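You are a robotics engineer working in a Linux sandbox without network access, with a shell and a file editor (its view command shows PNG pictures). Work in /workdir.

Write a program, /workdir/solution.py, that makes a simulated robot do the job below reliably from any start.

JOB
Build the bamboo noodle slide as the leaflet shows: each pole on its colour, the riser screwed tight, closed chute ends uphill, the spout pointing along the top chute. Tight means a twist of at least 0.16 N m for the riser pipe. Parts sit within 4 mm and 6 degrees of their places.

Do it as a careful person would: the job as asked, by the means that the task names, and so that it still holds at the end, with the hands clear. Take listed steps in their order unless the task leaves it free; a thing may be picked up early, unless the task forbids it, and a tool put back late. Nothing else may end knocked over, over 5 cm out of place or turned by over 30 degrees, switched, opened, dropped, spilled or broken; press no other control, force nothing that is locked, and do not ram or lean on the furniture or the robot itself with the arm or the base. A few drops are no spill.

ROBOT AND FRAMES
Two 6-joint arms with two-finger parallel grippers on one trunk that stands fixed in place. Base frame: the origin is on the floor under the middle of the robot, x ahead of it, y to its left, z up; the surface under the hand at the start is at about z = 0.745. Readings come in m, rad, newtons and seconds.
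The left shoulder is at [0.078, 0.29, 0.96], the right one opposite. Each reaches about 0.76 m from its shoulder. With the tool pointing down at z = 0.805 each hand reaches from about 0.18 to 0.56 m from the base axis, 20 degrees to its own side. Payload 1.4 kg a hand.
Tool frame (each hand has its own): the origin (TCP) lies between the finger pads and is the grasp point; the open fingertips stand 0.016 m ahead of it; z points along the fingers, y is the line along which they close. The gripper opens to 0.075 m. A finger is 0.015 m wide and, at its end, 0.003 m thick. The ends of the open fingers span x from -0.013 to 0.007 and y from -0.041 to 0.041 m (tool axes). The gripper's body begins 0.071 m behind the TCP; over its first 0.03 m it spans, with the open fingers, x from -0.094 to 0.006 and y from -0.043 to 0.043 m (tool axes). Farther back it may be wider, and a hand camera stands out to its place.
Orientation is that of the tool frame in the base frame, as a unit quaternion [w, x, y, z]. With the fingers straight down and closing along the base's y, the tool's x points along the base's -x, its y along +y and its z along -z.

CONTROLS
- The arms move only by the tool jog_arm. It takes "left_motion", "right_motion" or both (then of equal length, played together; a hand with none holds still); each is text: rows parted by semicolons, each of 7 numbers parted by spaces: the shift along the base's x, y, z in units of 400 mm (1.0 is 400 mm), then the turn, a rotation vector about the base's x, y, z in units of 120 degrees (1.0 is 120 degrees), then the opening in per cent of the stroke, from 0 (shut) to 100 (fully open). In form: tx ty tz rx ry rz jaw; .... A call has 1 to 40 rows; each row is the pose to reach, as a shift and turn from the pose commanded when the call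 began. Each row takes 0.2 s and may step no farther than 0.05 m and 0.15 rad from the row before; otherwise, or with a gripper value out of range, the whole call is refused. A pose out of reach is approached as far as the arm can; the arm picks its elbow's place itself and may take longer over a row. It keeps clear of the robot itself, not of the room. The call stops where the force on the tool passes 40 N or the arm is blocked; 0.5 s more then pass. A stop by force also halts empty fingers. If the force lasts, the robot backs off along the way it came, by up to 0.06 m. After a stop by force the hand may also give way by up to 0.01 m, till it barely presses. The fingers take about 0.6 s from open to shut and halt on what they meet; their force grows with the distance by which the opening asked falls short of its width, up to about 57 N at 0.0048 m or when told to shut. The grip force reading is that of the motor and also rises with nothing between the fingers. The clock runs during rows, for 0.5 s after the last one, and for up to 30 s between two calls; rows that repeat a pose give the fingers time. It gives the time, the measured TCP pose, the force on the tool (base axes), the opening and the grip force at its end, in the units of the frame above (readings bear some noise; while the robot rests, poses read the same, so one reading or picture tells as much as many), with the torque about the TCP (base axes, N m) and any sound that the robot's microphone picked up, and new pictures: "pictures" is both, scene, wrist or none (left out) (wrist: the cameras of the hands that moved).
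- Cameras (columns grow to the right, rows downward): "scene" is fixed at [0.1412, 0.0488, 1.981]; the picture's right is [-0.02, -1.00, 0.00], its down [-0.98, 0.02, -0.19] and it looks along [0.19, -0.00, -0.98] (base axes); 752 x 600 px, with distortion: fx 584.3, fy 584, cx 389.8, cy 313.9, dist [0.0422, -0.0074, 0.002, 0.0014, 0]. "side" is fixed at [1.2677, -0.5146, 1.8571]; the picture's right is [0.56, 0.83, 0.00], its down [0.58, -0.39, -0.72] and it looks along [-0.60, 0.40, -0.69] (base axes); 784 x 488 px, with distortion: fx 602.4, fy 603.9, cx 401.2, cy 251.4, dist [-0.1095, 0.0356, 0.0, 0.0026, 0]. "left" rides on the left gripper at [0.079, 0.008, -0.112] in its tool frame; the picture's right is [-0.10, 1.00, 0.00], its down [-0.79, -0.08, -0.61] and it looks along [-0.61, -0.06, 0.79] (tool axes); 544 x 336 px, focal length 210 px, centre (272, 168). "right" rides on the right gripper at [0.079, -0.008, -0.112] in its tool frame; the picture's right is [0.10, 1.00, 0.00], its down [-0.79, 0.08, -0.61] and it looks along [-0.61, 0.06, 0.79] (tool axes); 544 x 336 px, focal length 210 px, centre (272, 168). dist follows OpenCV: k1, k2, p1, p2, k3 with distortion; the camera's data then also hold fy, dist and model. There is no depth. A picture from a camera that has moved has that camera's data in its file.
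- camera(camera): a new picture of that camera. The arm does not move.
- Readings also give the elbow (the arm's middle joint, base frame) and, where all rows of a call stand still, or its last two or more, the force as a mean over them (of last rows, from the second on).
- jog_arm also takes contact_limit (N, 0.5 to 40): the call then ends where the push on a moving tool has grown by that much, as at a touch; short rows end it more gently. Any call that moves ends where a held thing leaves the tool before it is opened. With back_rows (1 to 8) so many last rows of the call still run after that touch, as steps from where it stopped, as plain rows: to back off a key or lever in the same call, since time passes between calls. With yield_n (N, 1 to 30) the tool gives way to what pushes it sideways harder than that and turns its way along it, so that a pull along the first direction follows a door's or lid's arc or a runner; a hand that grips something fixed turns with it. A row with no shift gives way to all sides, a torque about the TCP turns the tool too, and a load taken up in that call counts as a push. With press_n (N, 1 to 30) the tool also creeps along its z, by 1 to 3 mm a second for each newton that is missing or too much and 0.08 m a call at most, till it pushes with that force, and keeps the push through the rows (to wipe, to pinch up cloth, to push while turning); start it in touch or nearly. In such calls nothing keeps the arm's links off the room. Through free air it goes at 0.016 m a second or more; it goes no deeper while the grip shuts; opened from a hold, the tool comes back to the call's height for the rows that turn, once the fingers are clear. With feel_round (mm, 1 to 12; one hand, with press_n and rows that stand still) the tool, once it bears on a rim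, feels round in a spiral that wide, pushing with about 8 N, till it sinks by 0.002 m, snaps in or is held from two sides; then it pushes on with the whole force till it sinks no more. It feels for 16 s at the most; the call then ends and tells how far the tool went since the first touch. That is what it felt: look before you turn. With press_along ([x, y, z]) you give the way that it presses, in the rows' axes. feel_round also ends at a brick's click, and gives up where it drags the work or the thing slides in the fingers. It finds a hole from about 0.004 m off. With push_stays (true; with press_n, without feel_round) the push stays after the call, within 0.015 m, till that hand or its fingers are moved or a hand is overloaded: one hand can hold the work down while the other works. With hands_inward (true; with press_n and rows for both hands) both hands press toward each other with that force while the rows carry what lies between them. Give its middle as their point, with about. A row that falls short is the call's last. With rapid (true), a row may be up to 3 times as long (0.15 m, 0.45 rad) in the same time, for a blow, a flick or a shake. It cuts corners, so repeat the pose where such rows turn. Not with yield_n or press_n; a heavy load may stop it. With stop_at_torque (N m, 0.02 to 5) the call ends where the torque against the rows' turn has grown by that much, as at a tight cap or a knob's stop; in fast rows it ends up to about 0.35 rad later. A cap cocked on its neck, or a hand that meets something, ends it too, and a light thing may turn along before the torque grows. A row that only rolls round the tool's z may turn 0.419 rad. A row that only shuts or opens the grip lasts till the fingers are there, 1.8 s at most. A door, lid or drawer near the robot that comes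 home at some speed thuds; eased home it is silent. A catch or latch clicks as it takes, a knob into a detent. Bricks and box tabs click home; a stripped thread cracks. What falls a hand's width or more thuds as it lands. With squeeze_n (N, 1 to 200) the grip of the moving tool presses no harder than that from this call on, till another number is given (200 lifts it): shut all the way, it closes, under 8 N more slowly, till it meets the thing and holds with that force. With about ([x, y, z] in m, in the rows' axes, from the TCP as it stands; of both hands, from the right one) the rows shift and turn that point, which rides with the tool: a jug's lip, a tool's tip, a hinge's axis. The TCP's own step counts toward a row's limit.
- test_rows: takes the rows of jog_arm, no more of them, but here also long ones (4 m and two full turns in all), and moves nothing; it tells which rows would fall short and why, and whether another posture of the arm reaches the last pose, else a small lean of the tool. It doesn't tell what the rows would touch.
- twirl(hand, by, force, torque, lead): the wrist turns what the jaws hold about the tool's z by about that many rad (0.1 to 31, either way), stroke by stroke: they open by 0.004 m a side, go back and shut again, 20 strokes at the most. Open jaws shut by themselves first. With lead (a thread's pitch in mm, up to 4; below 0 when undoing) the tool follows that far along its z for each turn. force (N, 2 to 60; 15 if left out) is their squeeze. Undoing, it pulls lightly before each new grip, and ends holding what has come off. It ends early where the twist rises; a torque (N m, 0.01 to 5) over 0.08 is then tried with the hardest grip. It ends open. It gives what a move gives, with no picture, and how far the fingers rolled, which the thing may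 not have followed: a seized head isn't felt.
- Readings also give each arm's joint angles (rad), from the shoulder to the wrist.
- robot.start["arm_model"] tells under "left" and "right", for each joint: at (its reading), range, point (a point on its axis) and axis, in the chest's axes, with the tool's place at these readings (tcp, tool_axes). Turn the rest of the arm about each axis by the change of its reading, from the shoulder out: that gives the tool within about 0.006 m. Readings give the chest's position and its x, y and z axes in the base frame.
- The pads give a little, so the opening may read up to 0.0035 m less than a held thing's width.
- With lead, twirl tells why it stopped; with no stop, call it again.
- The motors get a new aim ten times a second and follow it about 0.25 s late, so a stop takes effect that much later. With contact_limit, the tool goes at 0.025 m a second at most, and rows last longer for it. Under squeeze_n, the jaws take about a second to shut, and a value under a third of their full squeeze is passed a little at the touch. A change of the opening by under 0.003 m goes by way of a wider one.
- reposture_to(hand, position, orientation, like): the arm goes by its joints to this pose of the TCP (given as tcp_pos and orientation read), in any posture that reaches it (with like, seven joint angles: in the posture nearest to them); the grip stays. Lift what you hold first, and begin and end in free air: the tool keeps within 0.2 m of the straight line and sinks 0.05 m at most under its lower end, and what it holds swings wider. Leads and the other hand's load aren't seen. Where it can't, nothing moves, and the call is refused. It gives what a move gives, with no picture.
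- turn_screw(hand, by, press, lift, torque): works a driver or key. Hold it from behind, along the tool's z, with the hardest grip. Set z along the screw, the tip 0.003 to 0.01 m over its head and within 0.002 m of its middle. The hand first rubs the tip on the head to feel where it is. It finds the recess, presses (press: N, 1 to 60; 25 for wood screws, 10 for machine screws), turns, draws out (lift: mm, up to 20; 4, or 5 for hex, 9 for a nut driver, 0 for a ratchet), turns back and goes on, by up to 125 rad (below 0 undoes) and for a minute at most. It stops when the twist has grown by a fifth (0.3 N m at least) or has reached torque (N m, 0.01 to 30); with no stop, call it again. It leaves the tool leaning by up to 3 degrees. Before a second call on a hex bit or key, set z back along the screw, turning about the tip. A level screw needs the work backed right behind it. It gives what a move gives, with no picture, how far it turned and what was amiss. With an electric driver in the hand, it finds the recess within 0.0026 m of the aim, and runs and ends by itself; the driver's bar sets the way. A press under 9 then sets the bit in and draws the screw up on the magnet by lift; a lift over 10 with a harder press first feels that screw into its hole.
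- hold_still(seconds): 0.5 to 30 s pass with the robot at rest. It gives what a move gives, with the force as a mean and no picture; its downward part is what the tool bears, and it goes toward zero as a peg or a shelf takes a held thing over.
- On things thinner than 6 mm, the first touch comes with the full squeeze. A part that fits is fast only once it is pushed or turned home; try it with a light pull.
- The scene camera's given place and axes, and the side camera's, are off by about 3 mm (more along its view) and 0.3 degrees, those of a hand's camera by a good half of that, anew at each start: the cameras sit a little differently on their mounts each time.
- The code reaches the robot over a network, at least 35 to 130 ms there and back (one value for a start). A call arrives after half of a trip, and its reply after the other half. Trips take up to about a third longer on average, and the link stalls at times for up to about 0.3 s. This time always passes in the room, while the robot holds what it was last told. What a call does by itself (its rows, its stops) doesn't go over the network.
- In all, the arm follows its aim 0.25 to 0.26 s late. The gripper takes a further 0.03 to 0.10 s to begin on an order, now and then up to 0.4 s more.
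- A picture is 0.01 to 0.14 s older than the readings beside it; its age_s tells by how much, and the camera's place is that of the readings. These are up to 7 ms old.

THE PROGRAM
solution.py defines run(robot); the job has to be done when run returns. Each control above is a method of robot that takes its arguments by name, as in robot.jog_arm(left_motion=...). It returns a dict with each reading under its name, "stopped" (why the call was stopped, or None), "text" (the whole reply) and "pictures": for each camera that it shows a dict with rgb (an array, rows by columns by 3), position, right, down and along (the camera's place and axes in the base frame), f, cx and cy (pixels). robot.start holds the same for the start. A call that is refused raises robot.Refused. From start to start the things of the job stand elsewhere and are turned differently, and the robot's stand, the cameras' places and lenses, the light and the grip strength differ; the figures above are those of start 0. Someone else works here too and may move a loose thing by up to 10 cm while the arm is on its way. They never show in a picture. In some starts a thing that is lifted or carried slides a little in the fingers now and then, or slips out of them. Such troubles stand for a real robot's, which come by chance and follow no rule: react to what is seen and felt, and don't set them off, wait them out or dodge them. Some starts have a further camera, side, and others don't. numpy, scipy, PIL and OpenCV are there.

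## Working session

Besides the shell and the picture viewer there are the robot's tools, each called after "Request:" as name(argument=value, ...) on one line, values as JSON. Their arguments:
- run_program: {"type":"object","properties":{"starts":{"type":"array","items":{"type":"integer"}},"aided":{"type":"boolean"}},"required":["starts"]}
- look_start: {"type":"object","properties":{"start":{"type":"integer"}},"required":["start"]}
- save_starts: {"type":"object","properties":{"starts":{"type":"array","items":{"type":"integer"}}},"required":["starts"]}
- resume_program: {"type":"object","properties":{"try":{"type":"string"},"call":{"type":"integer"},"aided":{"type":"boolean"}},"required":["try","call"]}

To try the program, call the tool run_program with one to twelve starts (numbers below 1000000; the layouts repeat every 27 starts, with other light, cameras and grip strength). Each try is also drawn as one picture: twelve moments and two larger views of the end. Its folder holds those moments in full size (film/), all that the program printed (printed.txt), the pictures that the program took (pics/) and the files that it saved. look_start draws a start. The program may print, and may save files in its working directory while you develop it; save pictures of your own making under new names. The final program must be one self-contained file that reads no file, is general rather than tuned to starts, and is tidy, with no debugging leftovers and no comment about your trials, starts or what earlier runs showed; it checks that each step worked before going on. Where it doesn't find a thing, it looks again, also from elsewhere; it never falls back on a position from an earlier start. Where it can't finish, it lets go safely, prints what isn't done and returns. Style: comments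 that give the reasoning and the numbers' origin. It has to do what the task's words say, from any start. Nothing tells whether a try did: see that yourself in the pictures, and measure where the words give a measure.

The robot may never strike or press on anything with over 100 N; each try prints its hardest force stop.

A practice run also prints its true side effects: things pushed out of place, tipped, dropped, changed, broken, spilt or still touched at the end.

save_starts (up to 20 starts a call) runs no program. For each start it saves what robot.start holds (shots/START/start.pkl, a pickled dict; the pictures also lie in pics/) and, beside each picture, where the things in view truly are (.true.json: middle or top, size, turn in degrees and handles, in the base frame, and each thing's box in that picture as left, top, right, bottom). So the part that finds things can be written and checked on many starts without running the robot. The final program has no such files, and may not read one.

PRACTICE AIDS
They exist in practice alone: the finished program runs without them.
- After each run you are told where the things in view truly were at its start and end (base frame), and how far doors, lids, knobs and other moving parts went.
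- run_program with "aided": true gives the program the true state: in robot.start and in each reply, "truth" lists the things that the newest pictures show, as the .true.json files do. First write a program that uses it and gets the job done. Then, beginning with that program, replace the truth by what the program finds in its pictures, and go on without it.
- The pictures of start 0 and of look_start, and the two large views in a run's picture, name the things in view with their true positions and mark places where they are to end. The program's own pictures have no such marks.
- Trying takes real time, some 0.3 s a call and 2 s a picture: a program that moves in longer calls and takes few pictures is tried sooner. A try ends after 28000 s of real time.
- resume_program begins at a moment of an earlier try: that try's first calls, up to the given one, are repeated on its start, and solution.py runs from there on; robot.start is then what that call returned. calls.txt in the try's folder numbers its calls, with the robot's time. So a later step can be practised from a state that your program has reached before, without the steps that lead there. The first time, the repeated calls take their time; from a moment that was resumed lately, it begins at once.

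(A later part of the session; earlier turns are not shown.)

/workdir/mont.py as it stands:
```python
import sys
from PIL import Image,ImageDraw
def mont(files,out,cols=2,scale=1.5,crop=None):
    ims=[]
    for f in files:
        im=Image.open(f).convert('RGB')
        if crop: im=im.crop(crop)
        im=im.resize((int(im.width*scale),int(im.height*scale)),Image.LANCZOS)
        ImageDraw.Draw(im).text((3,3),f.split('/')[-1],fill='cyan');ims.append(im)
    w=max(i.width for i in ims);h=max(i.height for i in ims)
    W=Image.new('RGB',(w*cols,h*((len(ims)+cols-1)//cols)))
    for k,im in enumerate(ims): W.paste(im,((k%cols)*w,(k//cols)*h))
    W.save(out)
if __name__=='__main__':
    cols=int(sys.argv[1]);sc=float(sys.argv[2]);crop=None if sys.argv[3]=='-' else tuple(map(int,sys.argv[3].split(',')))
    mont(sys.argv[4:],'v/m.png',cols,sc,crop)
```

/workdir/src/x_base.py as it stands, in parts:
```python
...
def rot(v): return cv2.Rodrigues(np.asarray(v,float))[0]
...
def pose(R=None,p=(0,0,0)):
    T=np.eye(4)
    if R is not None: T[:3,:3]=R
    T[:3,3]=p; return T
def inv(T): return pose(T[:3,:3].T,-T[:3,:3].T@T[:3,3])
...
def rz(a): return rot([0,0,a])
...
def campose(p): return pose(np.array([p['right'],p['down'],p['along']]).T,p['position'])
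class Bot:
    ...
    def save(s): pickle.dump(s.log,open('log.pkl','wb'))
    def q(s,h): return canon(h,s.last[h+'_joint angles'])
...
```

View /workdir/v/m.png

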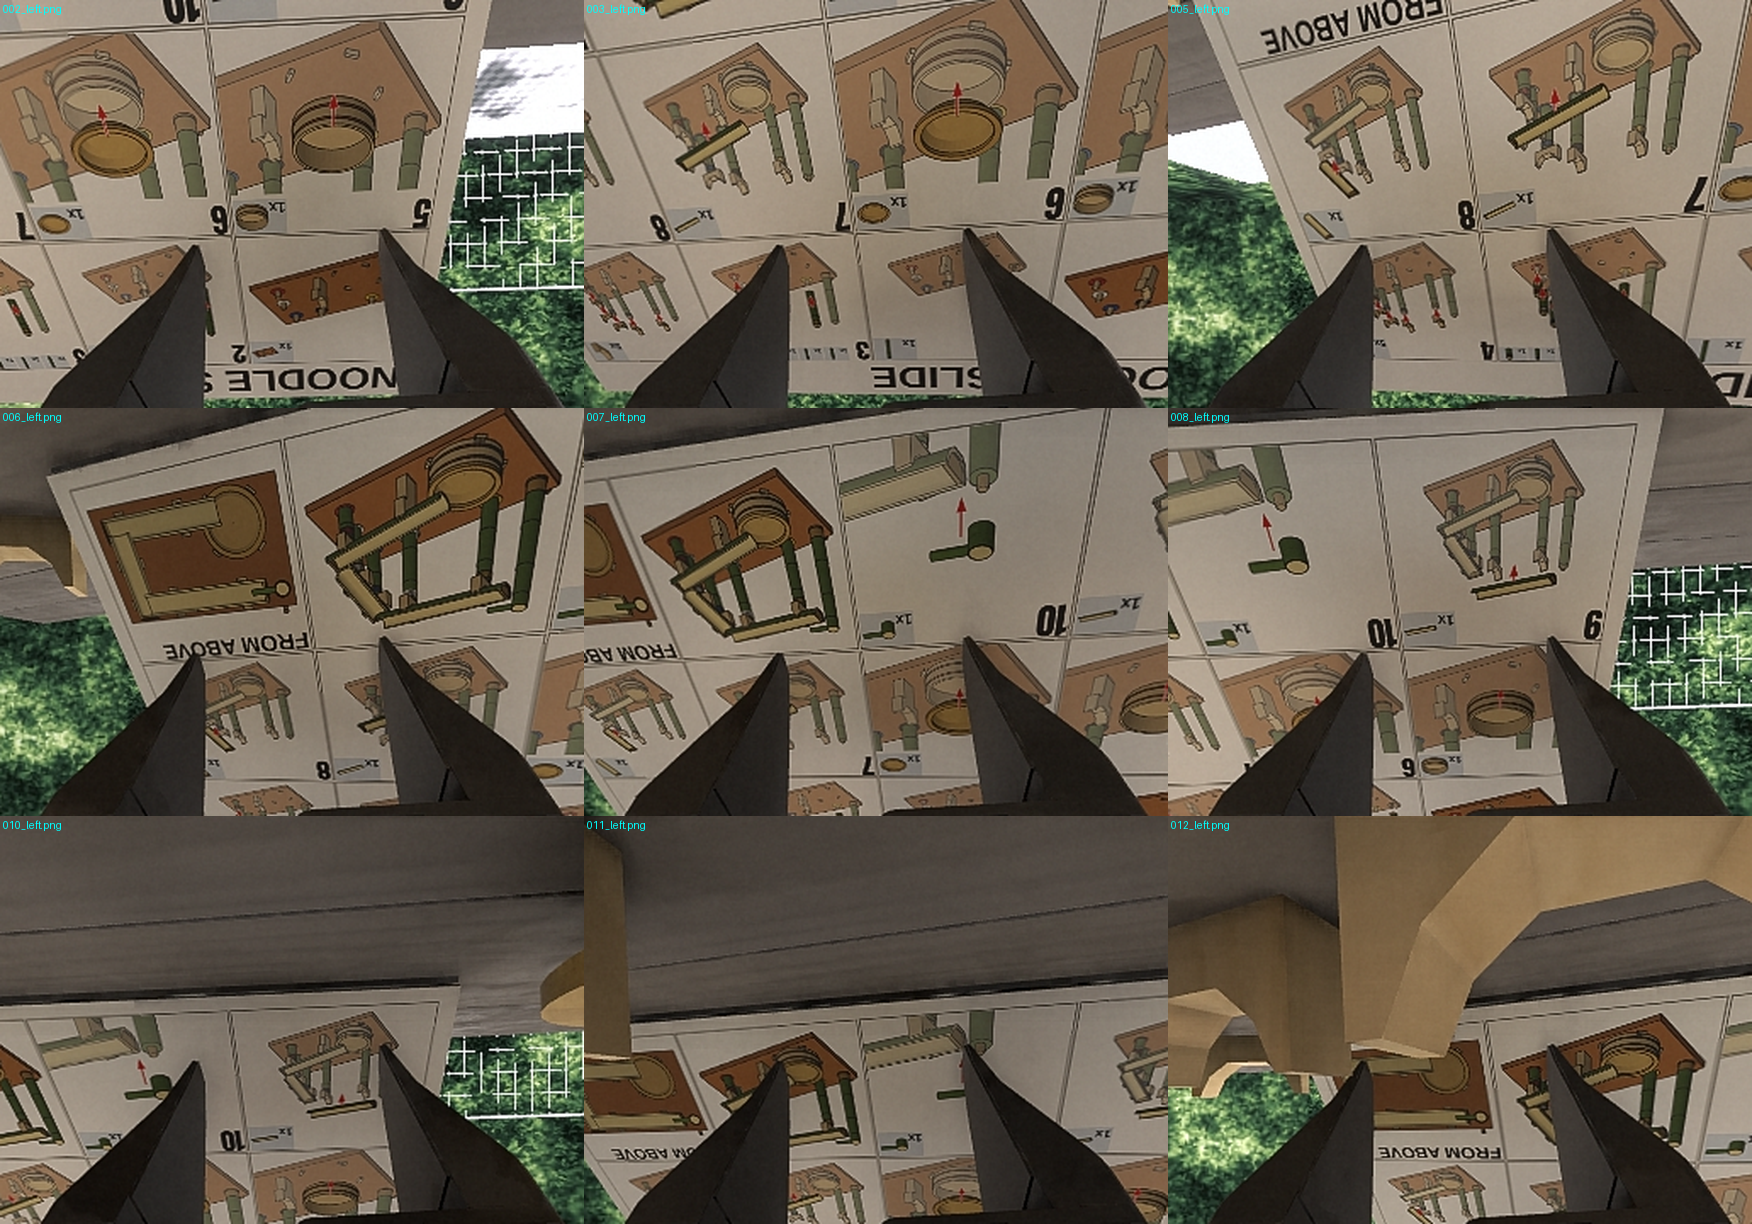

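```bash
cd /workdir; cat > t.py <<'E'
import cv2,numpy as np
im=cv2.imread('runs/004_start0/pics/006_left.png')
a=cv2.resize(im[0:150,120:444][::-1,::-1],None,fx=5,fy=5,interpolation=cv2.INTER_LANCZOS4)
im=cv2.imread('runs/004_start0/pics/005_left.png')
b=cv2.resize(im[0:150,120:444][::-1,::-1],None,fx=5,fy=5,interpolation=cv2.INTER_LANCZOS4)
cv2.imwrite('v/m.png',np.vstack([a,b]))
E
python3 t.py
```

```text
(no output)
```

View /workdir/v/m.png

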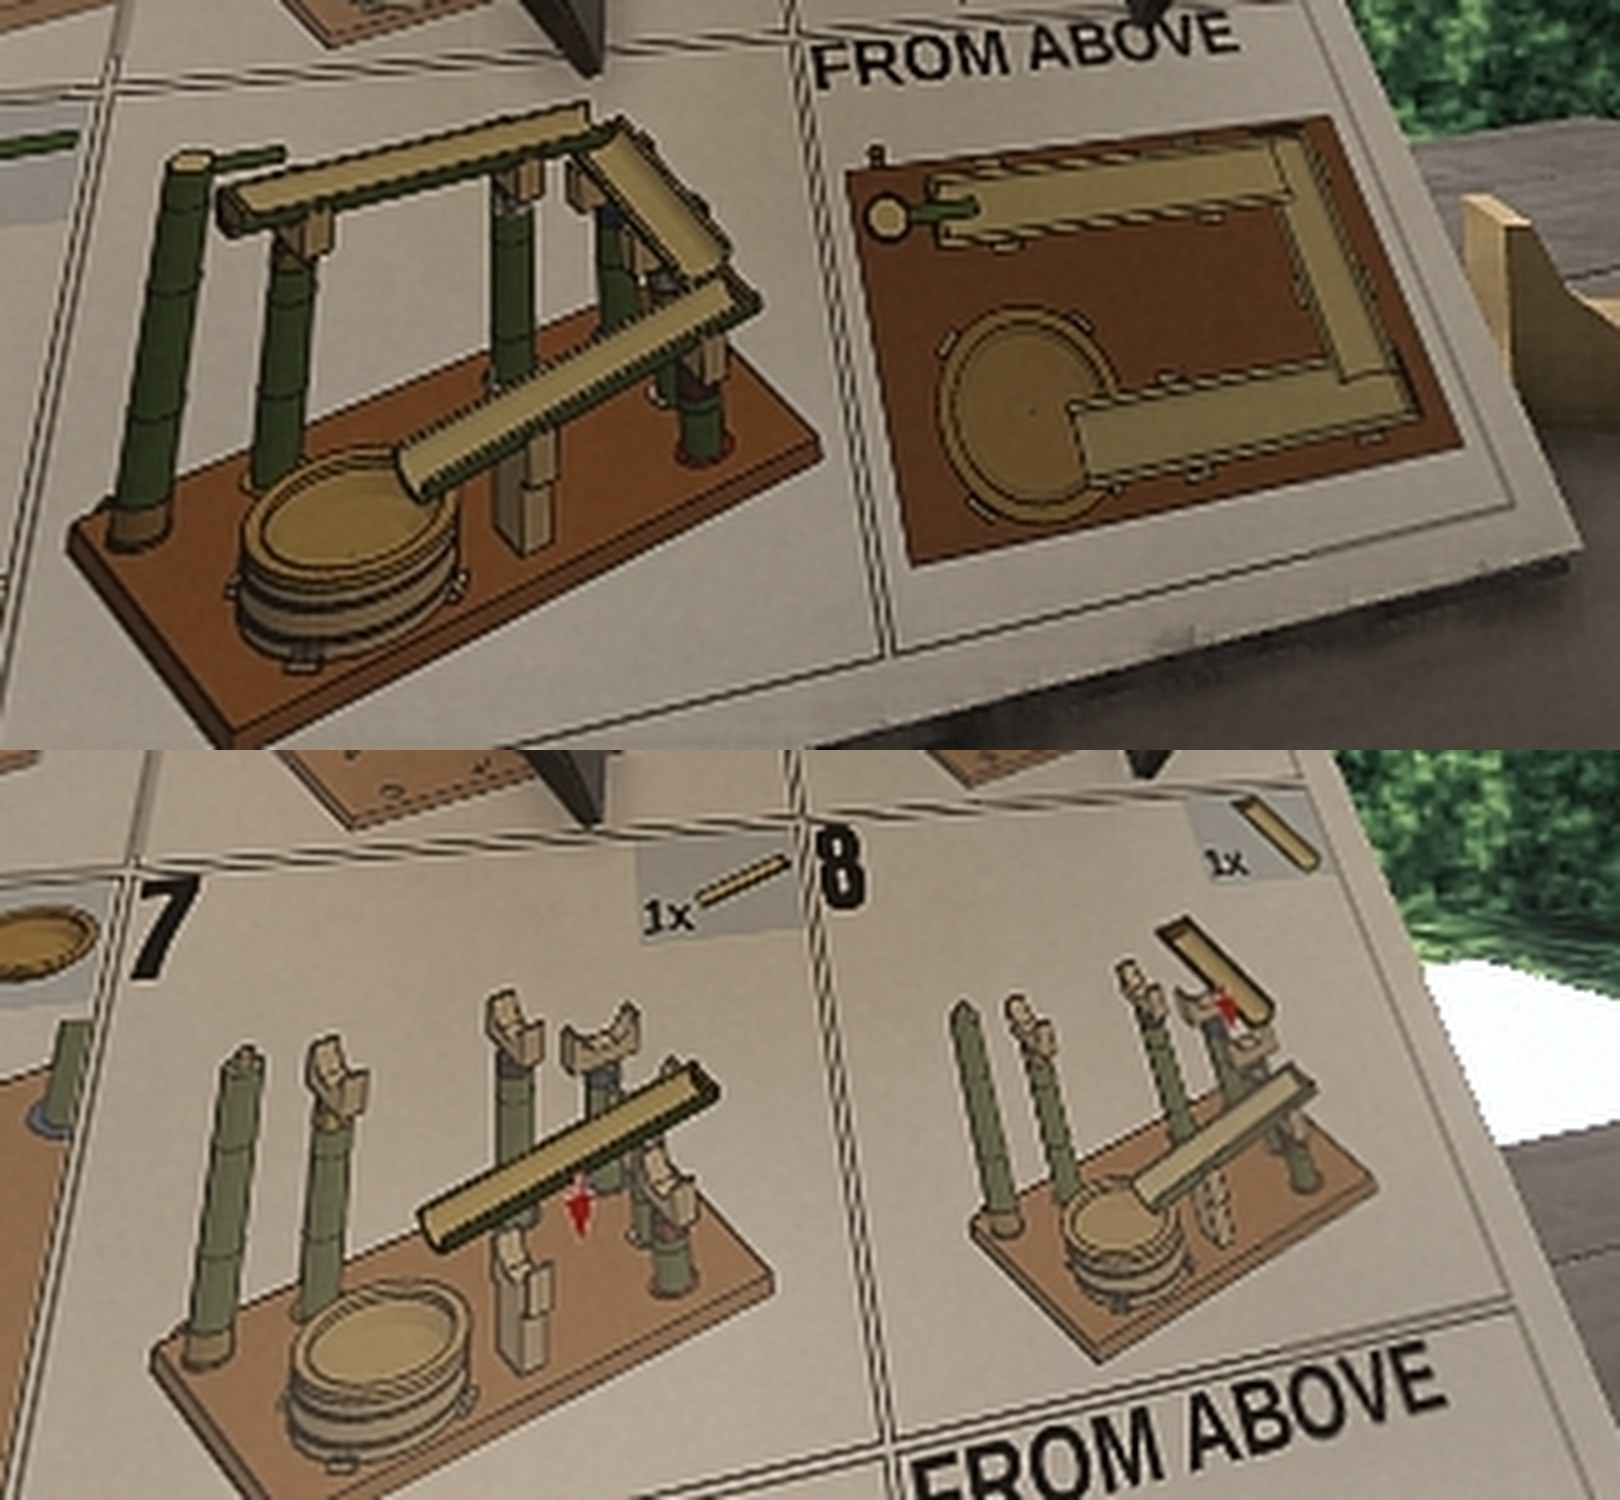

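```bash
cd /workdir/runs/004_start0/pics; python3 ../../../mont.py 2 1.6 0,0,544,250 015_left.png 016_left.png 017_left.png 018_left.png 020_left.png 024_left.png 025_left.png 026_left.png 2>/dev/null || (cd /workdir; P=runs/004_start0/pics; python3 mont.py 2 1.6 0,0,544,250 $P/015_left.png $P/016_left.png $P/017_left.png $P/018_left.png $P/020_left.png $P/024_left.png $P/025_left.png $P/026_left.png; cp v/m.png v/m1.png; python3 mont.py 2 1.6 0,0,544,250 $P/029_right.png $P/030_right.png $P/031_right.png $P/034_right.png $P/035_right.png $P/037_right.png)
```

```text
(no output)
```

View /workdir/v/m1.png

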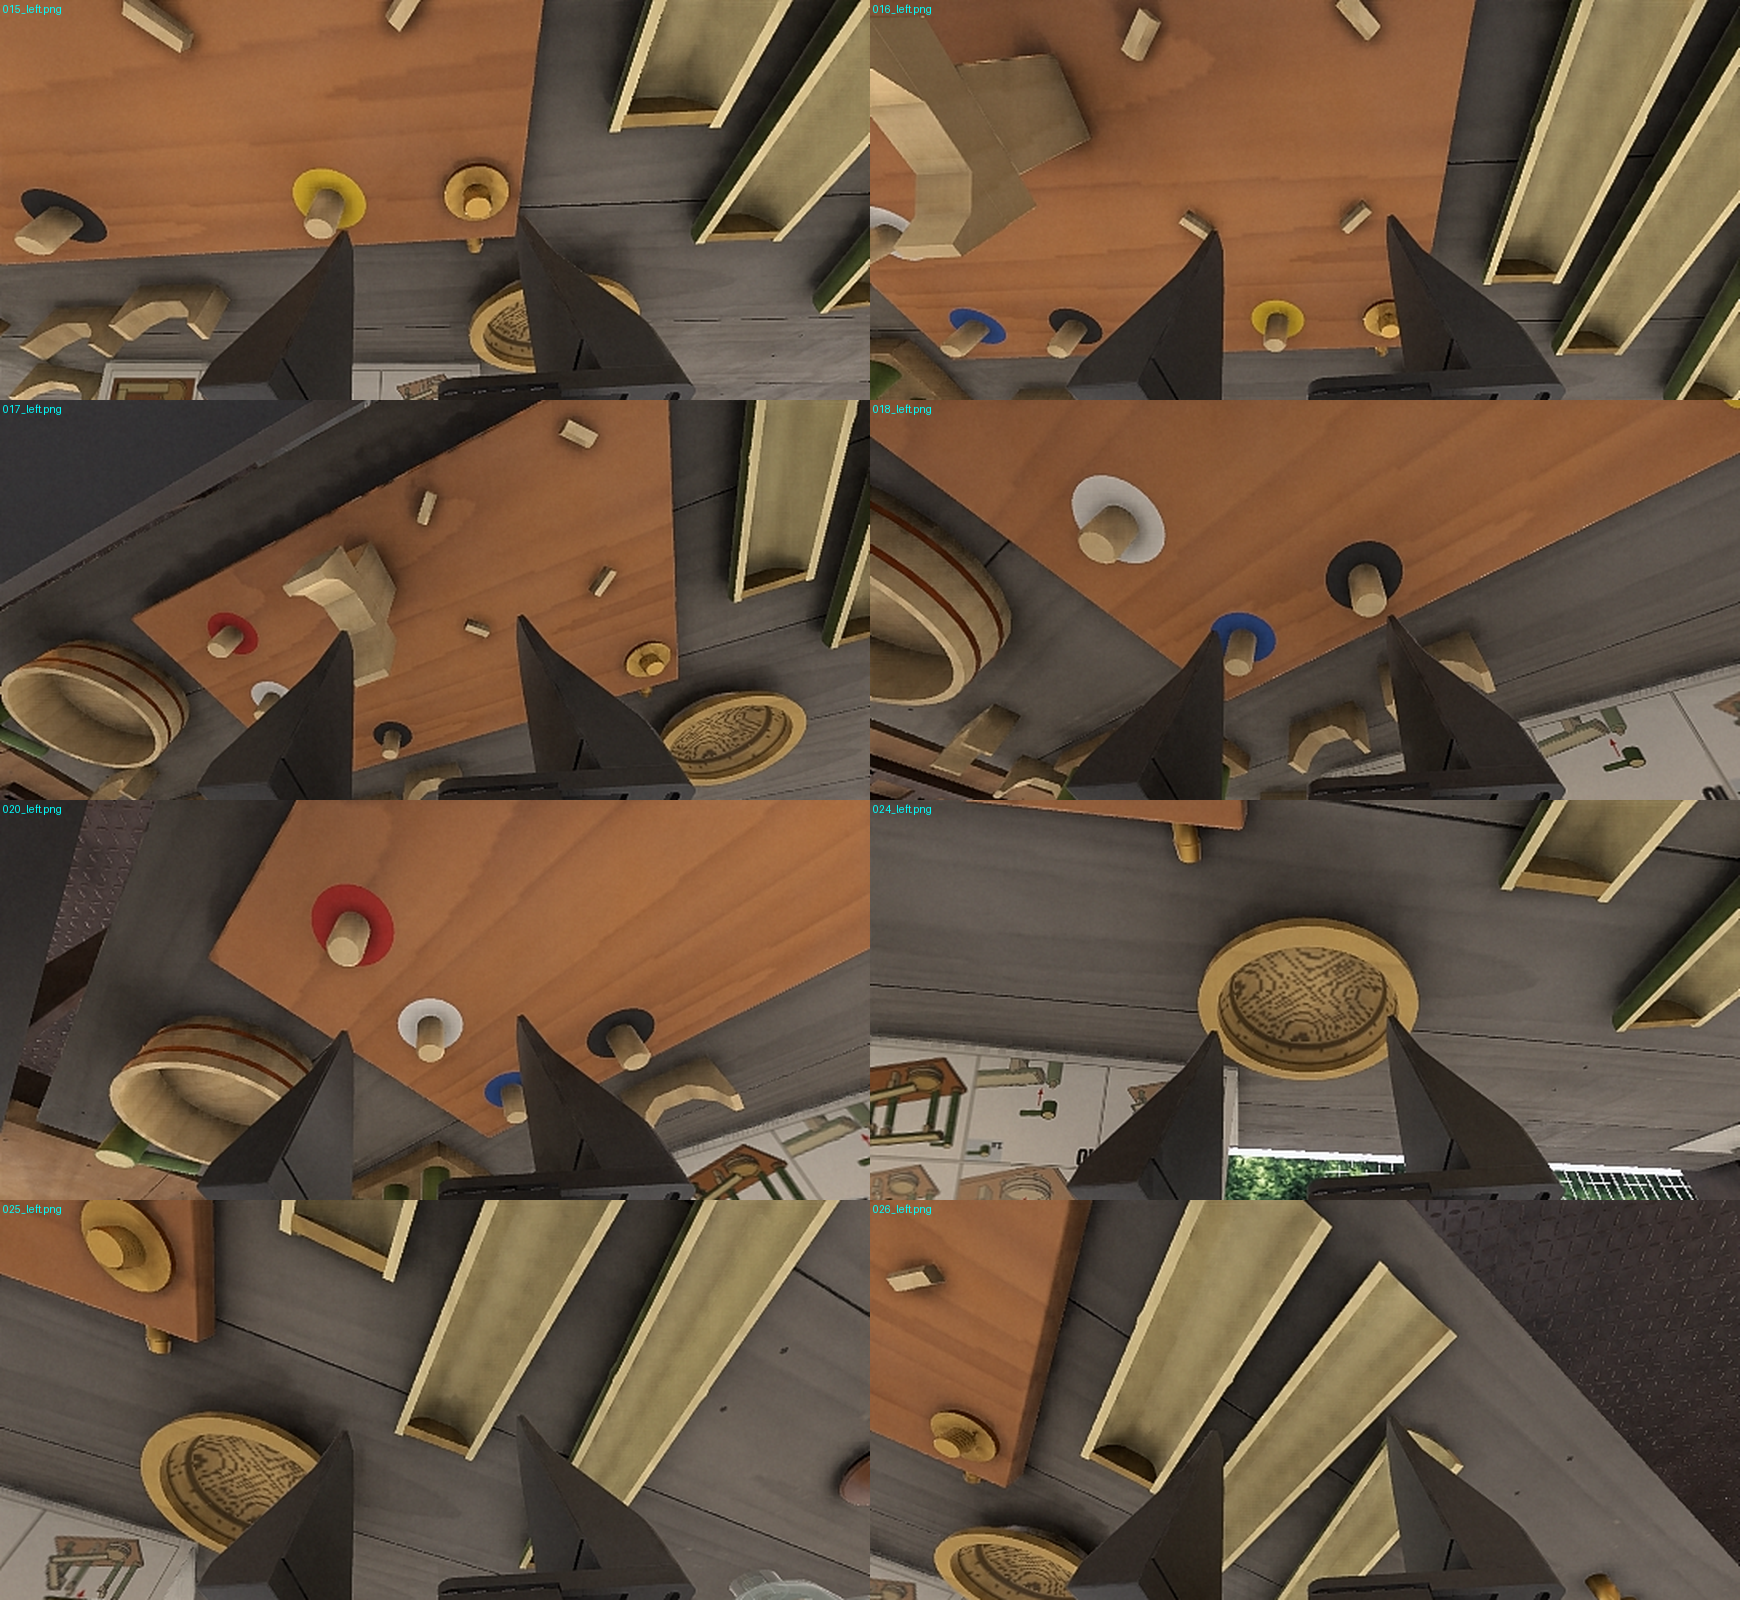

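View /workdir/v/m.png

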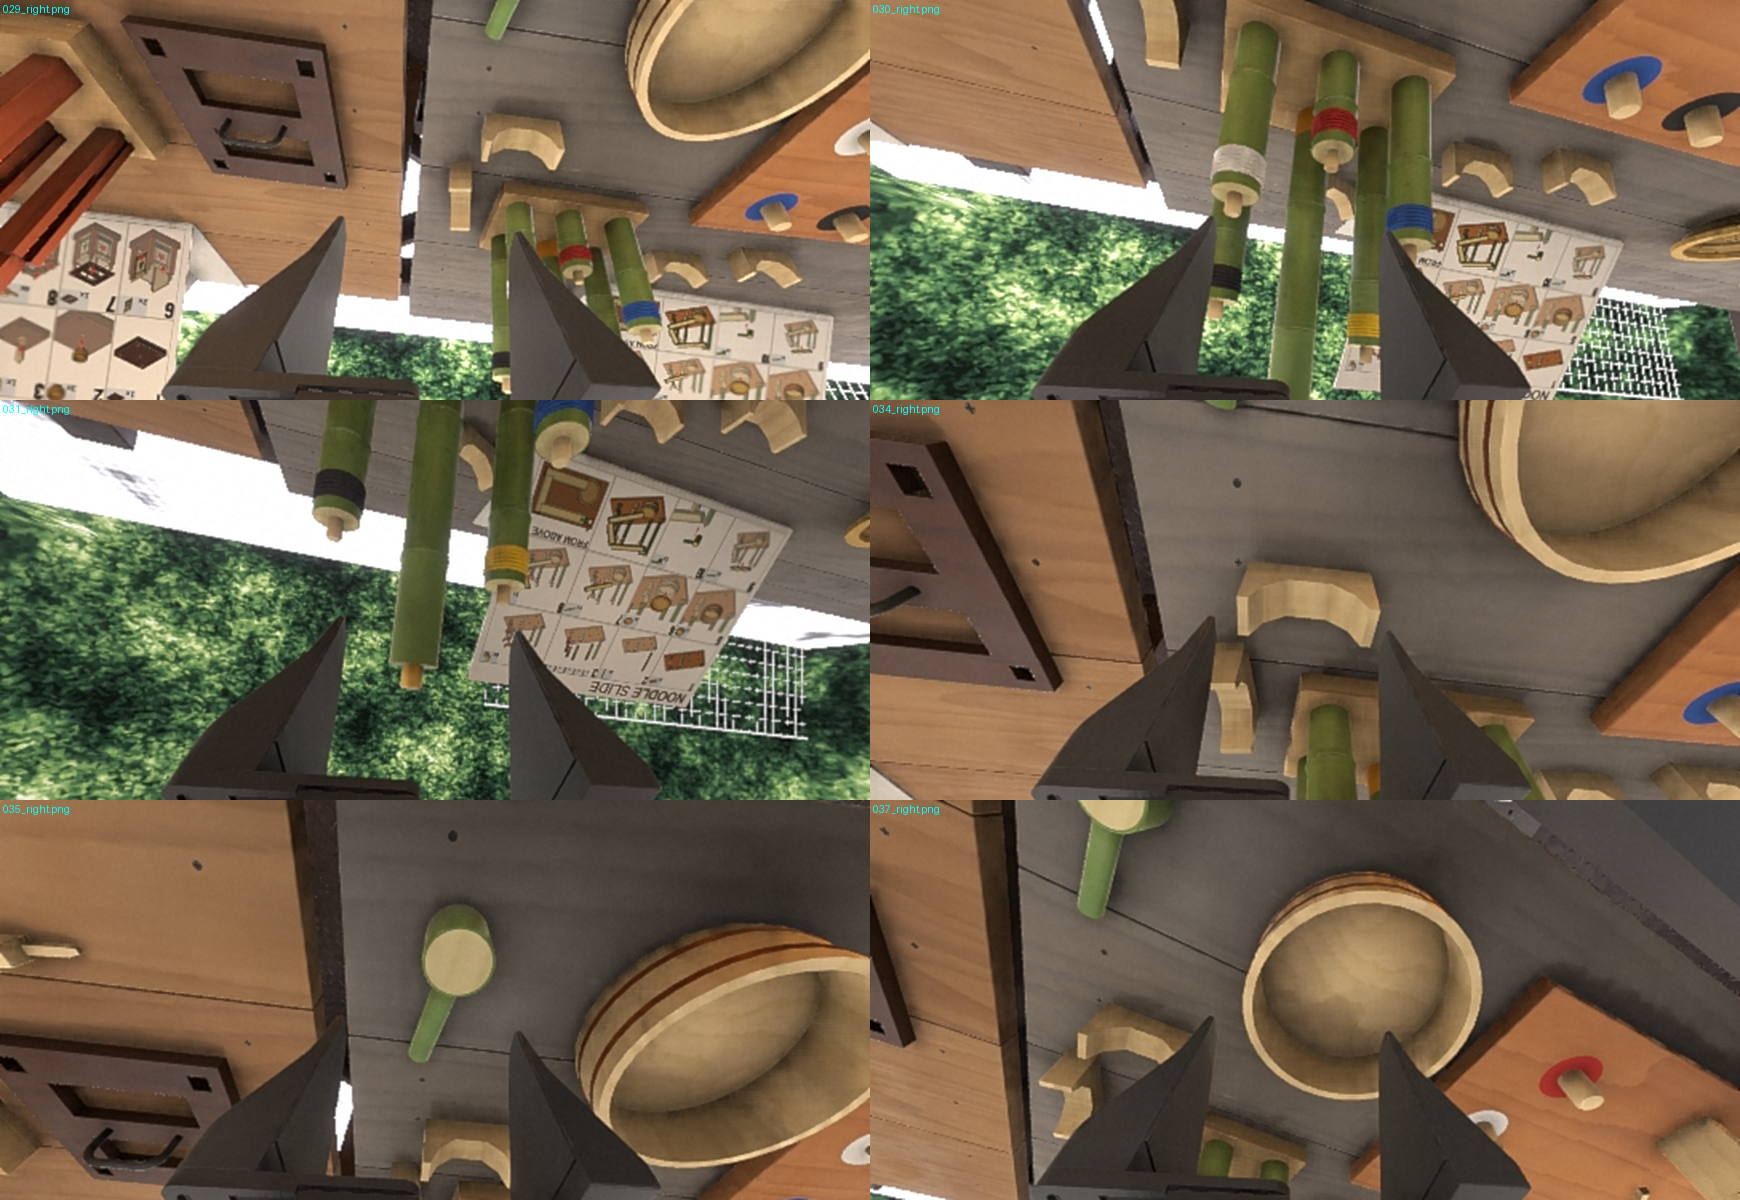

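```bash
cd /workdir; cat > util.py <<'E'
import json,glob
def loadstart(s): return pickle.load(open(f'shots/{s}/start.pkl','rb'))
def truth(s):
    T={}
    for f in glob.glob(f'shots/{s}/pics/*.true.json'):
        for t in json.load(open(f))['things']: T[(t['name'],tuple(t['centre']))]=t
    return list(T.values())
def ray0(p,uv):
    K=np.array([[p['f'],0,p['cx']],[0,p.get('fy',p['f']),p['cy']],[0,0,1]])
    x=cv2.undistortPoints(np.array([uv],float).reshape(1,1,2),K,np.array(p.get('dist',[0]*5),float)).ravel()
    return np.array([p['right'],p['down'],p['along']]).T@[x[0],x[1],1]
def onz(p,uv,z):
    d=ray0(p,uv);return p['position']+d*(z-p['position'][2])/d[2]
E
cat > t.py <<'E'
exec(open('src/x_base.py').read());exec(open('util.py').read())
p=loadstart(21)['pictures']['scene']
def P(u,v,z=.763): return onz(p,(90+u/3-.5,190+v/3-.5),z)
c=np.array([P(688,111),P(1349,240),P(1279,638),P(601,496)]);print(c,np.linalg.norm(c-np.roll(c,1,0),axis=1))
o=c.mean(0);y=c[1]-c[0]+c[2]-c[3];y/=np.linalg.norm(y);B=pose(np.array([np.cross(y,[0,0,1]),y,[0,0,1]]).T,o);print(B)
for n,u,v,z in (('red',784,203,.763),('white',733,310,.763),('blue',702,450,.763),('black',836,484,.763),('yellow',1108,539,.763),('stud',1249,566,.766),('c1',1102,225,.77),('c2',1261,258,.77),('c3',1070,382,.77),('c4',1232,413,.77),('forkend',997,279,.861),('inlet',1232,650,.755)):
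    print(n,(inv(B)@[*P(u,v,z),1])[:3])
print('rack',[P(*a,.769) for a in((536,446),(512,615),(236,580))])
print('strainer',P(1294,755,.77),P(1178,870,.77),P(1410,870,.77))
E
python3 t.py
python3 -c "
from PIL import Image
W=Image.new('RGB',(1760,900))
W.paste(Image.open('shots/6/pics/000_side.png').crop((370,130,650,450)).resize((787,900),Image.LANCZOS),(0,0))
W.paste(Image.open('shots/9/pics/000_side.png').crop((330,20,680,350)).resize((955,900),Image.LANCZOS),(800,0))
W.save('v/m.png')"
```

```text
[[ 0.2721 -0.2466  0.763 ]
 [ 0.2771  0.1732  0.763 ]
 [ 0.5283  0.1699  0.763 ]
 [ 0.5202 -0.2499  0.763 ]] [0.2482 0.4198 0.2512 0.4198]
[[ 0.9999  0.0156  0.      0.3994]
 [-0.0156  0.9999  0.     -0.0384]
 [ 0.      0.      1.      0.763 ]
 [ 0.      0.      0.      1.    ]]
red [-0.0782 -0.1388  0.    ]
white [-0.0053 -0.1554  0.    ]
blue [ 0.084  -0.1554  0.    ]
black [ 0.088  -0.0707  0.    ]
yellow [0.0876 0.0982 0.    ]
stud [0.0868 0.1845 0.003 ]
c1 [-0.1025  0.0577  0.007 ]
c2 [-0.1016  0.1576  0.007 ]
c3 [-0.0016  0.057   0.007 ]
c4 [-0.0026  0.1574  0.007 ]
forkend [-0.0359  0.0012  0.098 ]
inlet [ 0.1377  0.1847 -0.008 ]
rack [array([ 0.4981, -0.2943,  0.769 ]), array([ 0.6013, -0.2867,  0.769 ]), array([ 0.6113, -0.4544,  0.769 ])]
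strainer [0.5958 0.1886 0.77  ] [0.6748 0.132  0.77  ] [0.6489 0.2659 0.77  ]
```

View /workdir/v/m.png

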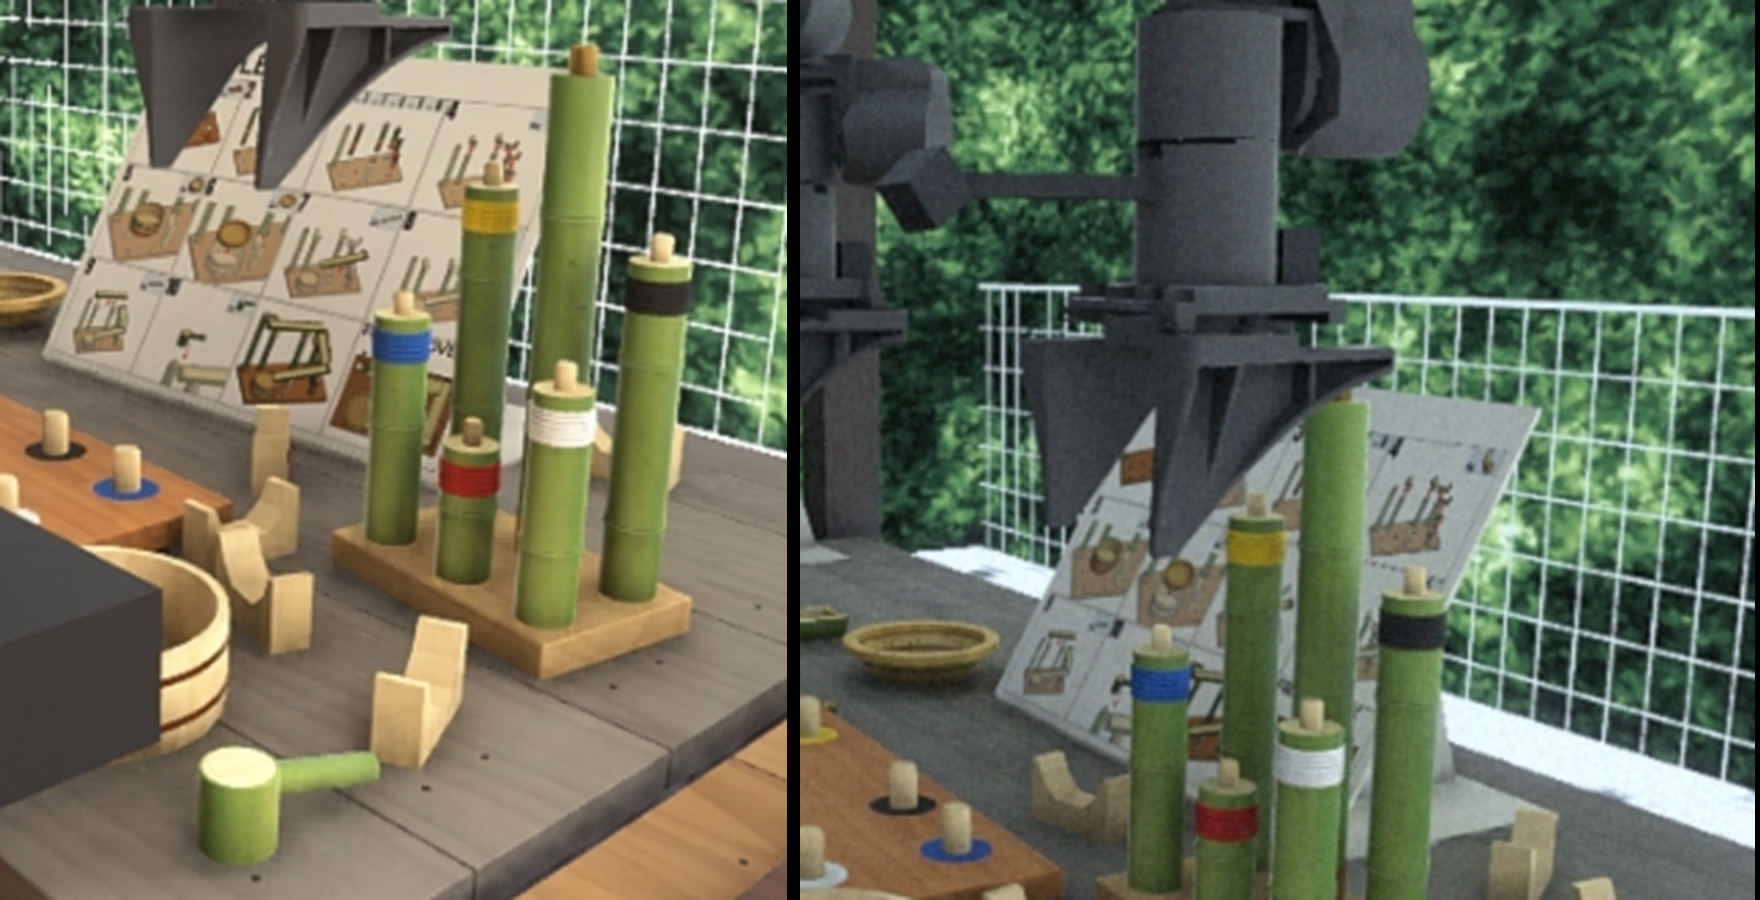

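```bash
cd /workdir; cat > src/x_vis.py <<'E'
def unit(v): return v/np.maximum(np.linalg.norm(v,axis=-1,keepdims=True),1e-12)
def apply(T,P): return np.asarray(P,float)@T[:3,:3].T+T[:3,3]
def twist(x): return pose(rot(x[3:]),x[:3])
MATS=['any','table','board','wood','red','white','blue','black','yellow','brass','green','cane','pith','rack','hoop','wicker','hand']
def loft(rings,mats,caps=None,closed=False):
    """rings (k,n,3); mats per band (str or list per column)"""
    rings=np.asarray(rings,float);k,n=rings.shape[:2];F=[];M=[]
    for i in range(k if closed else k-1):
        for j in range(n):
            a,b,c,d=i*n+j,i*n+(j+1)%n,(i+1)%k*n+(j+1)%n,(i+1)%k*n+j
            m=mats if isinstance(mats,str) else mats[i]
            m=m if isinstance(m,str) else m[j]
            F+=[(a,b,c),(a,c,d)];M+=[m,m]
    if caps:
        tris=caps[2] if len(caps)>2 else [(0,j,j+1) for j in range(1,n-1)]
        for t in tris:
            F+=[t[::-1],tuple((k-1)*n+v for v in t)];M+=[caps[0],caps[1]]
    return rings.reshape(-1,3),np.array(F),np.array([MATS.index(m) for m in M])
def lathe(prof,mats,n=24,at=(0,0,0),caps=None):
    a=np.arange(n)*2*math.pi/n
    rings=[np.c_[r*np.cos(a),r*np.sin(a),np.full(n,z)]+at for r,z in prof]
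    m=[mats]*len(prof) if isinstance(mats,str) else mats
    return loft(rings,m,caps or (m[0],m[-1]))
def rod(r,z0,z1,mat,at=(0,0,0),n=24): return lathe([(r,z0),(r,z1)],mat,n,at)
def box(lo,hi,mat):
    return loft([[(lo[0],lo[1],z),(hi[0],lo[1],z),(hi[0],hi[1],z),(lo[0],hi[1],z)] for z in(lo[2],hi[2])],mat,(mat,mat))
def trough(under,over,x0,x1,m_under,m_over,m_end):
    n=len(under);ring=list(under)+list(over)[::-1]
    tris=[t for j in range(n-1) for t in((j,j+1,2*n-2-j),(j,2*n-2-j,2*n-1-j))]
    return loft([[(x,y,z) for y,z in ring] for x in(x0,x1)],[[m_under]*(n-1)+[m_end]+[m_over]*(n-1)+[m_end]],(m_end,m_end,tris))
def moved(piece,T): return (apply(T,piece[0]),)+piece[1:]
def mirror(half): return [(-y,z) for y,z in half[::-1] if y>0]+list(half)
class Shape:
    def __init__(s,*pieces):
        V=[];F=[];M=[];o=0
        for v,f,m in pieces: V.append(v);F.append(f+o);M.append(m);o+=len(v)
        s.V,s.F,s.M=np.vstack(V),np.vstack(F),np.concatenate(M)
        t=s.V[s.F];s.N=unit(np.cross(t[:,1]-t[:,0],t[:,2]-t[:,0]));s.D=(s.N*t[:,0]).sum(1)
        e=np.sort(np.vstack([s.F[:,[0,1]],s.F[:,[1,2]],s.F[:,[2,0]]]),1);f=np.tile(np.arange(len(s.F)),3)
        o=np.lexsort(e.T);e,f=e[o][::2],f[o].reshape(-1,2)
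        c=(s.N[f[:,0]]*s.N[f[:,1]]).sum(1);paint=s.M[f[:,0]]!=s.M[f[:,1]]
        k=(c<.9999)|paint
        s.E,s.EF,s.sharp=e[k],f[k],((c<.8)|paint)[k]
class View:
    def __init__(s,p):
        s.rgb=np.asarray(p['rgb'])[:,:,:3];s.T=pose(Rot.from_matrix(campose(p)[:3,:3]).as_matrix(),p['position']);s.f=np.array([p['f'],p.get('fy',p['f'])]);s.c=np.array([p['cx'],p['cy']])-0.5
        s.k=np.array(p.get('dist',[0]*5),float);s.img=s.rgb.astype(np.float32);s.h,s.w=s.rgb.shape[:2]
    def pix(s,P):
        xy=P[...,:2]/np.maximum(P[...,2:],1e-3)
        if s.k.any():
            xy=np.clip(xy,-1.3,1.3);x,y=xy[...,0],xy[...,1];r=x*x+y*y;k1,k2,p1,p2,k3=s.k;g=1+r*(k1+r*(k2+r*k3))
            xy=np.stack([x*g+2*p1*x*y+p2*(r+2*x*x),y*g+p1*(r+2*y*y)+2*p2*x*y],-1)
        return xy*s.f+s.c
    def look(s,uv,img=None):
        uv=np.asarray(uv,np.float32);m=uv.reshape(-1,2);n=len(m);pad=(-n)%1024
        m=np.vstack([m,np.zeros((pad,2),np.float32)]).reshape(-1,1024,2);img=s.img if img is None else img
        return cv2.remap(img,m,None,cv2.INTER_LINEAR,borderMode=cv2.BORDER_REPLICATE).reshape((-1,)+img.shape[2:])[:n].reshape(uv.shape[:-1]+img.shape[2:])
class Sight:
    """front faces of bodies [(shape,T in camera frame)]"""
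    def __init__(s,bodies):
        tri=[];mat=[];own=[]
        for i,(sh,T) in enumerate(bodies):
            eye=inv(T)[:3,3];k=sh.N@eye>sh.D;t=apply(T,sh.V)[sh.F[k]];ok=t[:,:,2].max(1)>.01
            tri.append(t[ok]);mat.append(sh.M[k][ok]);own.append(np.full(ok.sum(),i))
        t=np.vstack(tri);s.mat=np.concatenate(mat);s.own=np.concatenate(own)
        xy=t[:,:,:2]/np.maximum(t[:,:,2:],1e-4);s.lo=xy.min(1).astype(np.float32);s.hi=xy.max(1).astype(np.float32)
        s.side=np.stack([np.cross(t[:,1],t[:,2]),np.cross(t[:,2],t[:,0]),np.cross(t[:,0],t[:,1])],1)
        s.vol=(t[:,0]*s.side[:,0]).sum(1)
    def hit(s,xy):
        n=len(xy);depth=np.full(n,9.0);mat=np.zeros(n,int);own=np.full(n,-1)
        if n==0: return depth,mat,own
        k=np.flatnonzero((s.hi>=xy.min(0)).all(1)&(s.lo<=xy.max(0)).all(1));q=xy.astype(np.float32)
        i,j=np.nonzero((q[:,:1]>=s.lo[k,0])&(q[:,:1]<=s.hi[k,0])&(q[:,1:]>=s.lo[k,1])&(q[:,1:]<=s.hi[k,1]));j=k[j]
        w=np.einsum('nab,nb->na',s.side[j],np.c_[xy[i],np.ones(len(i))]);ok=(w<=0).all(1)&(w.sum(1)<0)
        i,j=i[ok],j[ok];z=s.vol[j]/w[ok].sum(1);o=np.argsort(-z)
        depth[i[o]]=z[o];mat[i[o]]=s.mat[j[o]];own[i[o]]=s.own[j[o]]
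        return depth,mat,own
def outline(view,sh,T,sight,me,spacing=3.0):
    eye=inv(T)[:3,3];front=(sh.N@eye>sh.D)[sh.EF]
    use=np.flatnonzero((front[:,0]!=front[:,1])|(front[:,0]&sh.sharp))
    V=apply(T,sh.V);a,b=V[sh.E[use,0]],V[sh.E[use,1]]
    L=np.linalg.norm(np.cross(a,b),axis=1)/np.maximum((a[:,2]+b[:,2])/2,.04)**2*view.f[0]/spacing
    L=np.minimum(L,300)*(np.maximum(a[:,2],b[:,2])>.02);cum=np.cumsum(L);u=np.arange(.5,cum[-1] if len(cum) else 0)
    k=np.searchsorted(cum,u);t=(1-(cum[k]-u)/L[k])[:,None];e=use[k]
    P=a[k]*(1-t)+b[k]*t;d=unit(b[k]-a[k]);uv=view.pix(P)
    ok=(P[:,2]>.02)&(uv>3).all(1)&(uv<[view.w-4,view.h-4]).all(1);P,d,uv,e,t=P[ok],d[ok],uv[ok],e[ok],t[ok]
    tg=unit(view.pix(P+d*1e-4)-uv);n=np.c_[-tg[:,1],tg[:,0]];xy=P[:,:2]/P[:,2:]
    z,m,o=sight.hit(np.vstack([xy-n*.15/view.f,xy+n*.15/view.f,xy-n*1.6/view.f,xy+n*1.6/view.f]));z,m,o=z.reshape(4,-1),m.reshape(4,-1),o.reshape(4,-1)
    ok=(z[:2].min(0)>P[:,2]-.0015)&((o[:2]==me).any(0))
    return dict(P=apply(inv(T),P)[ok],uv=uv[ok],n=n[ok],mat=m[2:,ok],near=m[:2,ok],own=o[2:,ok],z=z[2:,ok],e=e[ok],t=t[ok])
def peaks(view,uv,n,R):
    t=np.arange(-R-1.5,R+1.51,.5);tg=np.c_[n[:,1],-n[:,0]]
    prof=sum(view.look(uv[:,None]+n[:,None]*t[None,:,None]+tg[:,None]*s) for s in(-1,0,1))/3
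    g=np.linalg.norm(prof[:,3:]-prof[:,:-3],axis=2)
    return (t[3:]+t[:-3])/2,g,prof
def match(view,o,R):
    t,g,prof=peaks(view,o['uv'],o['n'],R)
    pk=(g[:,1:-1]>=g[:,:-2])&(g[:,1:-1]>g[:,2:]);sc=np.minimum(g[:,1:-1],50)*pk*np.exp(-.5*(t[1:-1]/R*1.5)**2)
    j=sc.argmax(1)+1;i=np.arange(len(j));a,b,c=g[i,j-1],g[i,j],g[i,j+1]
    return t[j]+.25*(a-c)/np.minimum(a-2*b+c,-1e-6),np.clip((b-8)/25,0,1)*(sc.max(1)>0)
def draw(view,outs,sc=3):
    im=cv2.resize(view.rgb[:,:,::-1],None,fx=sc,fy=sc,interpolation=cv2.INTER_CUBIC)
    for o in outs:
        for u in o['uv']: cv2.circle(im,tuple(int(v) for v in ((u+.5)*sc-.5)*16),12,(255,255,0),-1,cv2.LINE_AA,4)
    return im
E
cat > shp0.py <<'E'
PAR=dict(h=.018,bw=.125,disc=.021,pr=.008,ph=.022,red_x=-.078,red_y=-.139,white_x=-.005,white_y=-.155,blue_x=.084,blue_y=-.155,black_x=.088,black_y=-.071,yellow_x=.088,yellow_y=.098,stud_x=.087,stud_y=.185,
 fr=.018,fh=.004,sr=.007,sh=.018,tub_x=-.052,tub_y=.107,cr=.068,ct=.006,cl=.01,ch=.01,fx=-.072,fy=0.,postx=.02,posty=.015,
 y1=.029,y2=.022,z2=.026,y3=.009,z3=.018)
def fork(p): 
    over=mirror([(p['y3'],p['z3']),(p['y2'],p['z2']),(p['y1'],.04),(.034,.04)])
    return trough([(y,0) for y,z in over],over,-.011,.011,'wood','wood','wood')
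def board(p):
    P=[box((-p['bw'],-.21,-p['h']),(p['bw'],.21,0),'board')]
    for c in('red','white','blue','black','yellow'):
        at=(p[c+'_x'],p[c+'_y'],0);P+=[rod(p['disc'],0,.0003,c,at),rod(p['pr'],0.0003,p['ph'],'wood',at)]
    at=(p['stud_x'],p['stud_y'],0);P+=[rod(p['fr'],0,p['fh'],'brass',at),rod(p['sr'],p['fh'],p['sh'],'brass',at)]
    for k in range(4): P.append(moved(box((p['cr'],-p['cl'],0),(p['cr']+p['ct'],p['cl'],p['ch']),'wood'),pose(rz((k+.5)*math.pi/2),(p['tub_x'],p['tub_y'],0))))
    top=.116-p['h']-.04
    P+=[box((p['fx']-p['postx'],p['fy']-p['posty'],0),(p['fx']+p['postx'],p['fy']+p['posty'],top),'wood'),moved(fork(p),pose(rz(math.pi/2),(p['fx'],p['fy'],top)))]
    return Shape(*P)
def table(): return Shape(box((.1,-.6,.7),(.9,1.2,.745),'table'))
def fitview(v,bodies,Tc,Rs=(8,5,3,2,2),mask=None,use=None):
    for R in Rs:
        rel=[(sh,inv(Tc)@T) for sh,T in bodies];S=Sight(rel);J=[];r=[];W=[];O=[]
        for i,(sh,T) in enumerate(rel):
            if use and i not in use: continue
            o=outline(v,sh,T,S,i)
            if len(o['uv'])==0: continue
            d,w=match(v,o,R)
            if mask is not None: w=w*(v.look(o['uv'],mask)<.01)
            P=apply(T,o['P']);g=np.c_[o['n']*v.f/P[:,2:],-(o['n']*v.f*P[:,:2]).sum(1)/P[:,2]**2]
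            J.append(np.c_[g,np.cross(P,g)]);r.append(d);W.append(w);O.append(o)
        J=np.vstack(J);r=np.concatenate(r);W=np.concatenate(W);x=np.zeros(6)
        for it in range(8):
            w=W/(1+((r-J@x)/(R/4))**2);H=J.T@(J*w[:,None])+np.diag([1e3]*3+[1e2]*3);x=np.linalg.solve(H,J.T@(w*r))
        Tc=Tc@inv(twist(x))
    e=r-J@x
    return Tc,O,np.median(np.abs(e[W>.3])),H
E
cat > t.py <<'E'
for f in('src/x_base.py','util.py','src/x_vis.py','shp0.py'): exec(open(f).read())
log=pickle.load(open('runs/004_start0/log.pkl','rb'))
B=pose(rz(math.radians(1.3)),[.329,.154,.763]);sh=board(PAR)
ims=[]
for L in [l for l in log if l['tag']=='board' and l['r'].get('pictures')][:6]:
    v=View(L['r']['pictures']['left']);T=inv(v.T)@B
    t=time.time();o=outline(v,sh,T,Sight([(sh,T)]),0);print(time.time()-t,len(o['uv']))
    ims.append(draw(v,[o],1.5))
cv2.imwrite('v/m.png',np.vstack([np.hstack(ims[i:i+2]) for i in(0,2,4)]))
print(log[5]['r'].keys()); print(log[5]['r']['truth'][:1] if 'truth' in log[5]['r'] else None)
E
python3 t.py
```

```text
0.007285356521606445 559
0.013362407684326172 1010
0.013351678848266602 924
0.005014181137084961 547
0.005907535552978516 599
0.0013742446899414062 90
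dict_keys(['stopped', 'text', 'clock', 'left_tcp_pos', 'left_orientation', 'left_wrist_force', 'left_moment', 'left_gripper_width', 'left_grip_force', 'left_joint angles', 'left_elbow', 'right_tcp_pos', 'right_orientation', 'right_wrist_force', 'right_moment', 'right_gripper_width', 'right_grip_force', 'right_joint angles', 'right_elbow', "left joints allow a turn about the tool's z of", 'chest position', 'chest axes', 'truth', 'pictures'])
[{'name': 'slide board', 'centre': [0.337, 0.154, 0.803], 'size': [0.42, 0.266, 0.116], 'yaw': -89.0, 'tilt': 0, 'foot_top_z': [0.745, 0.861]}]
```

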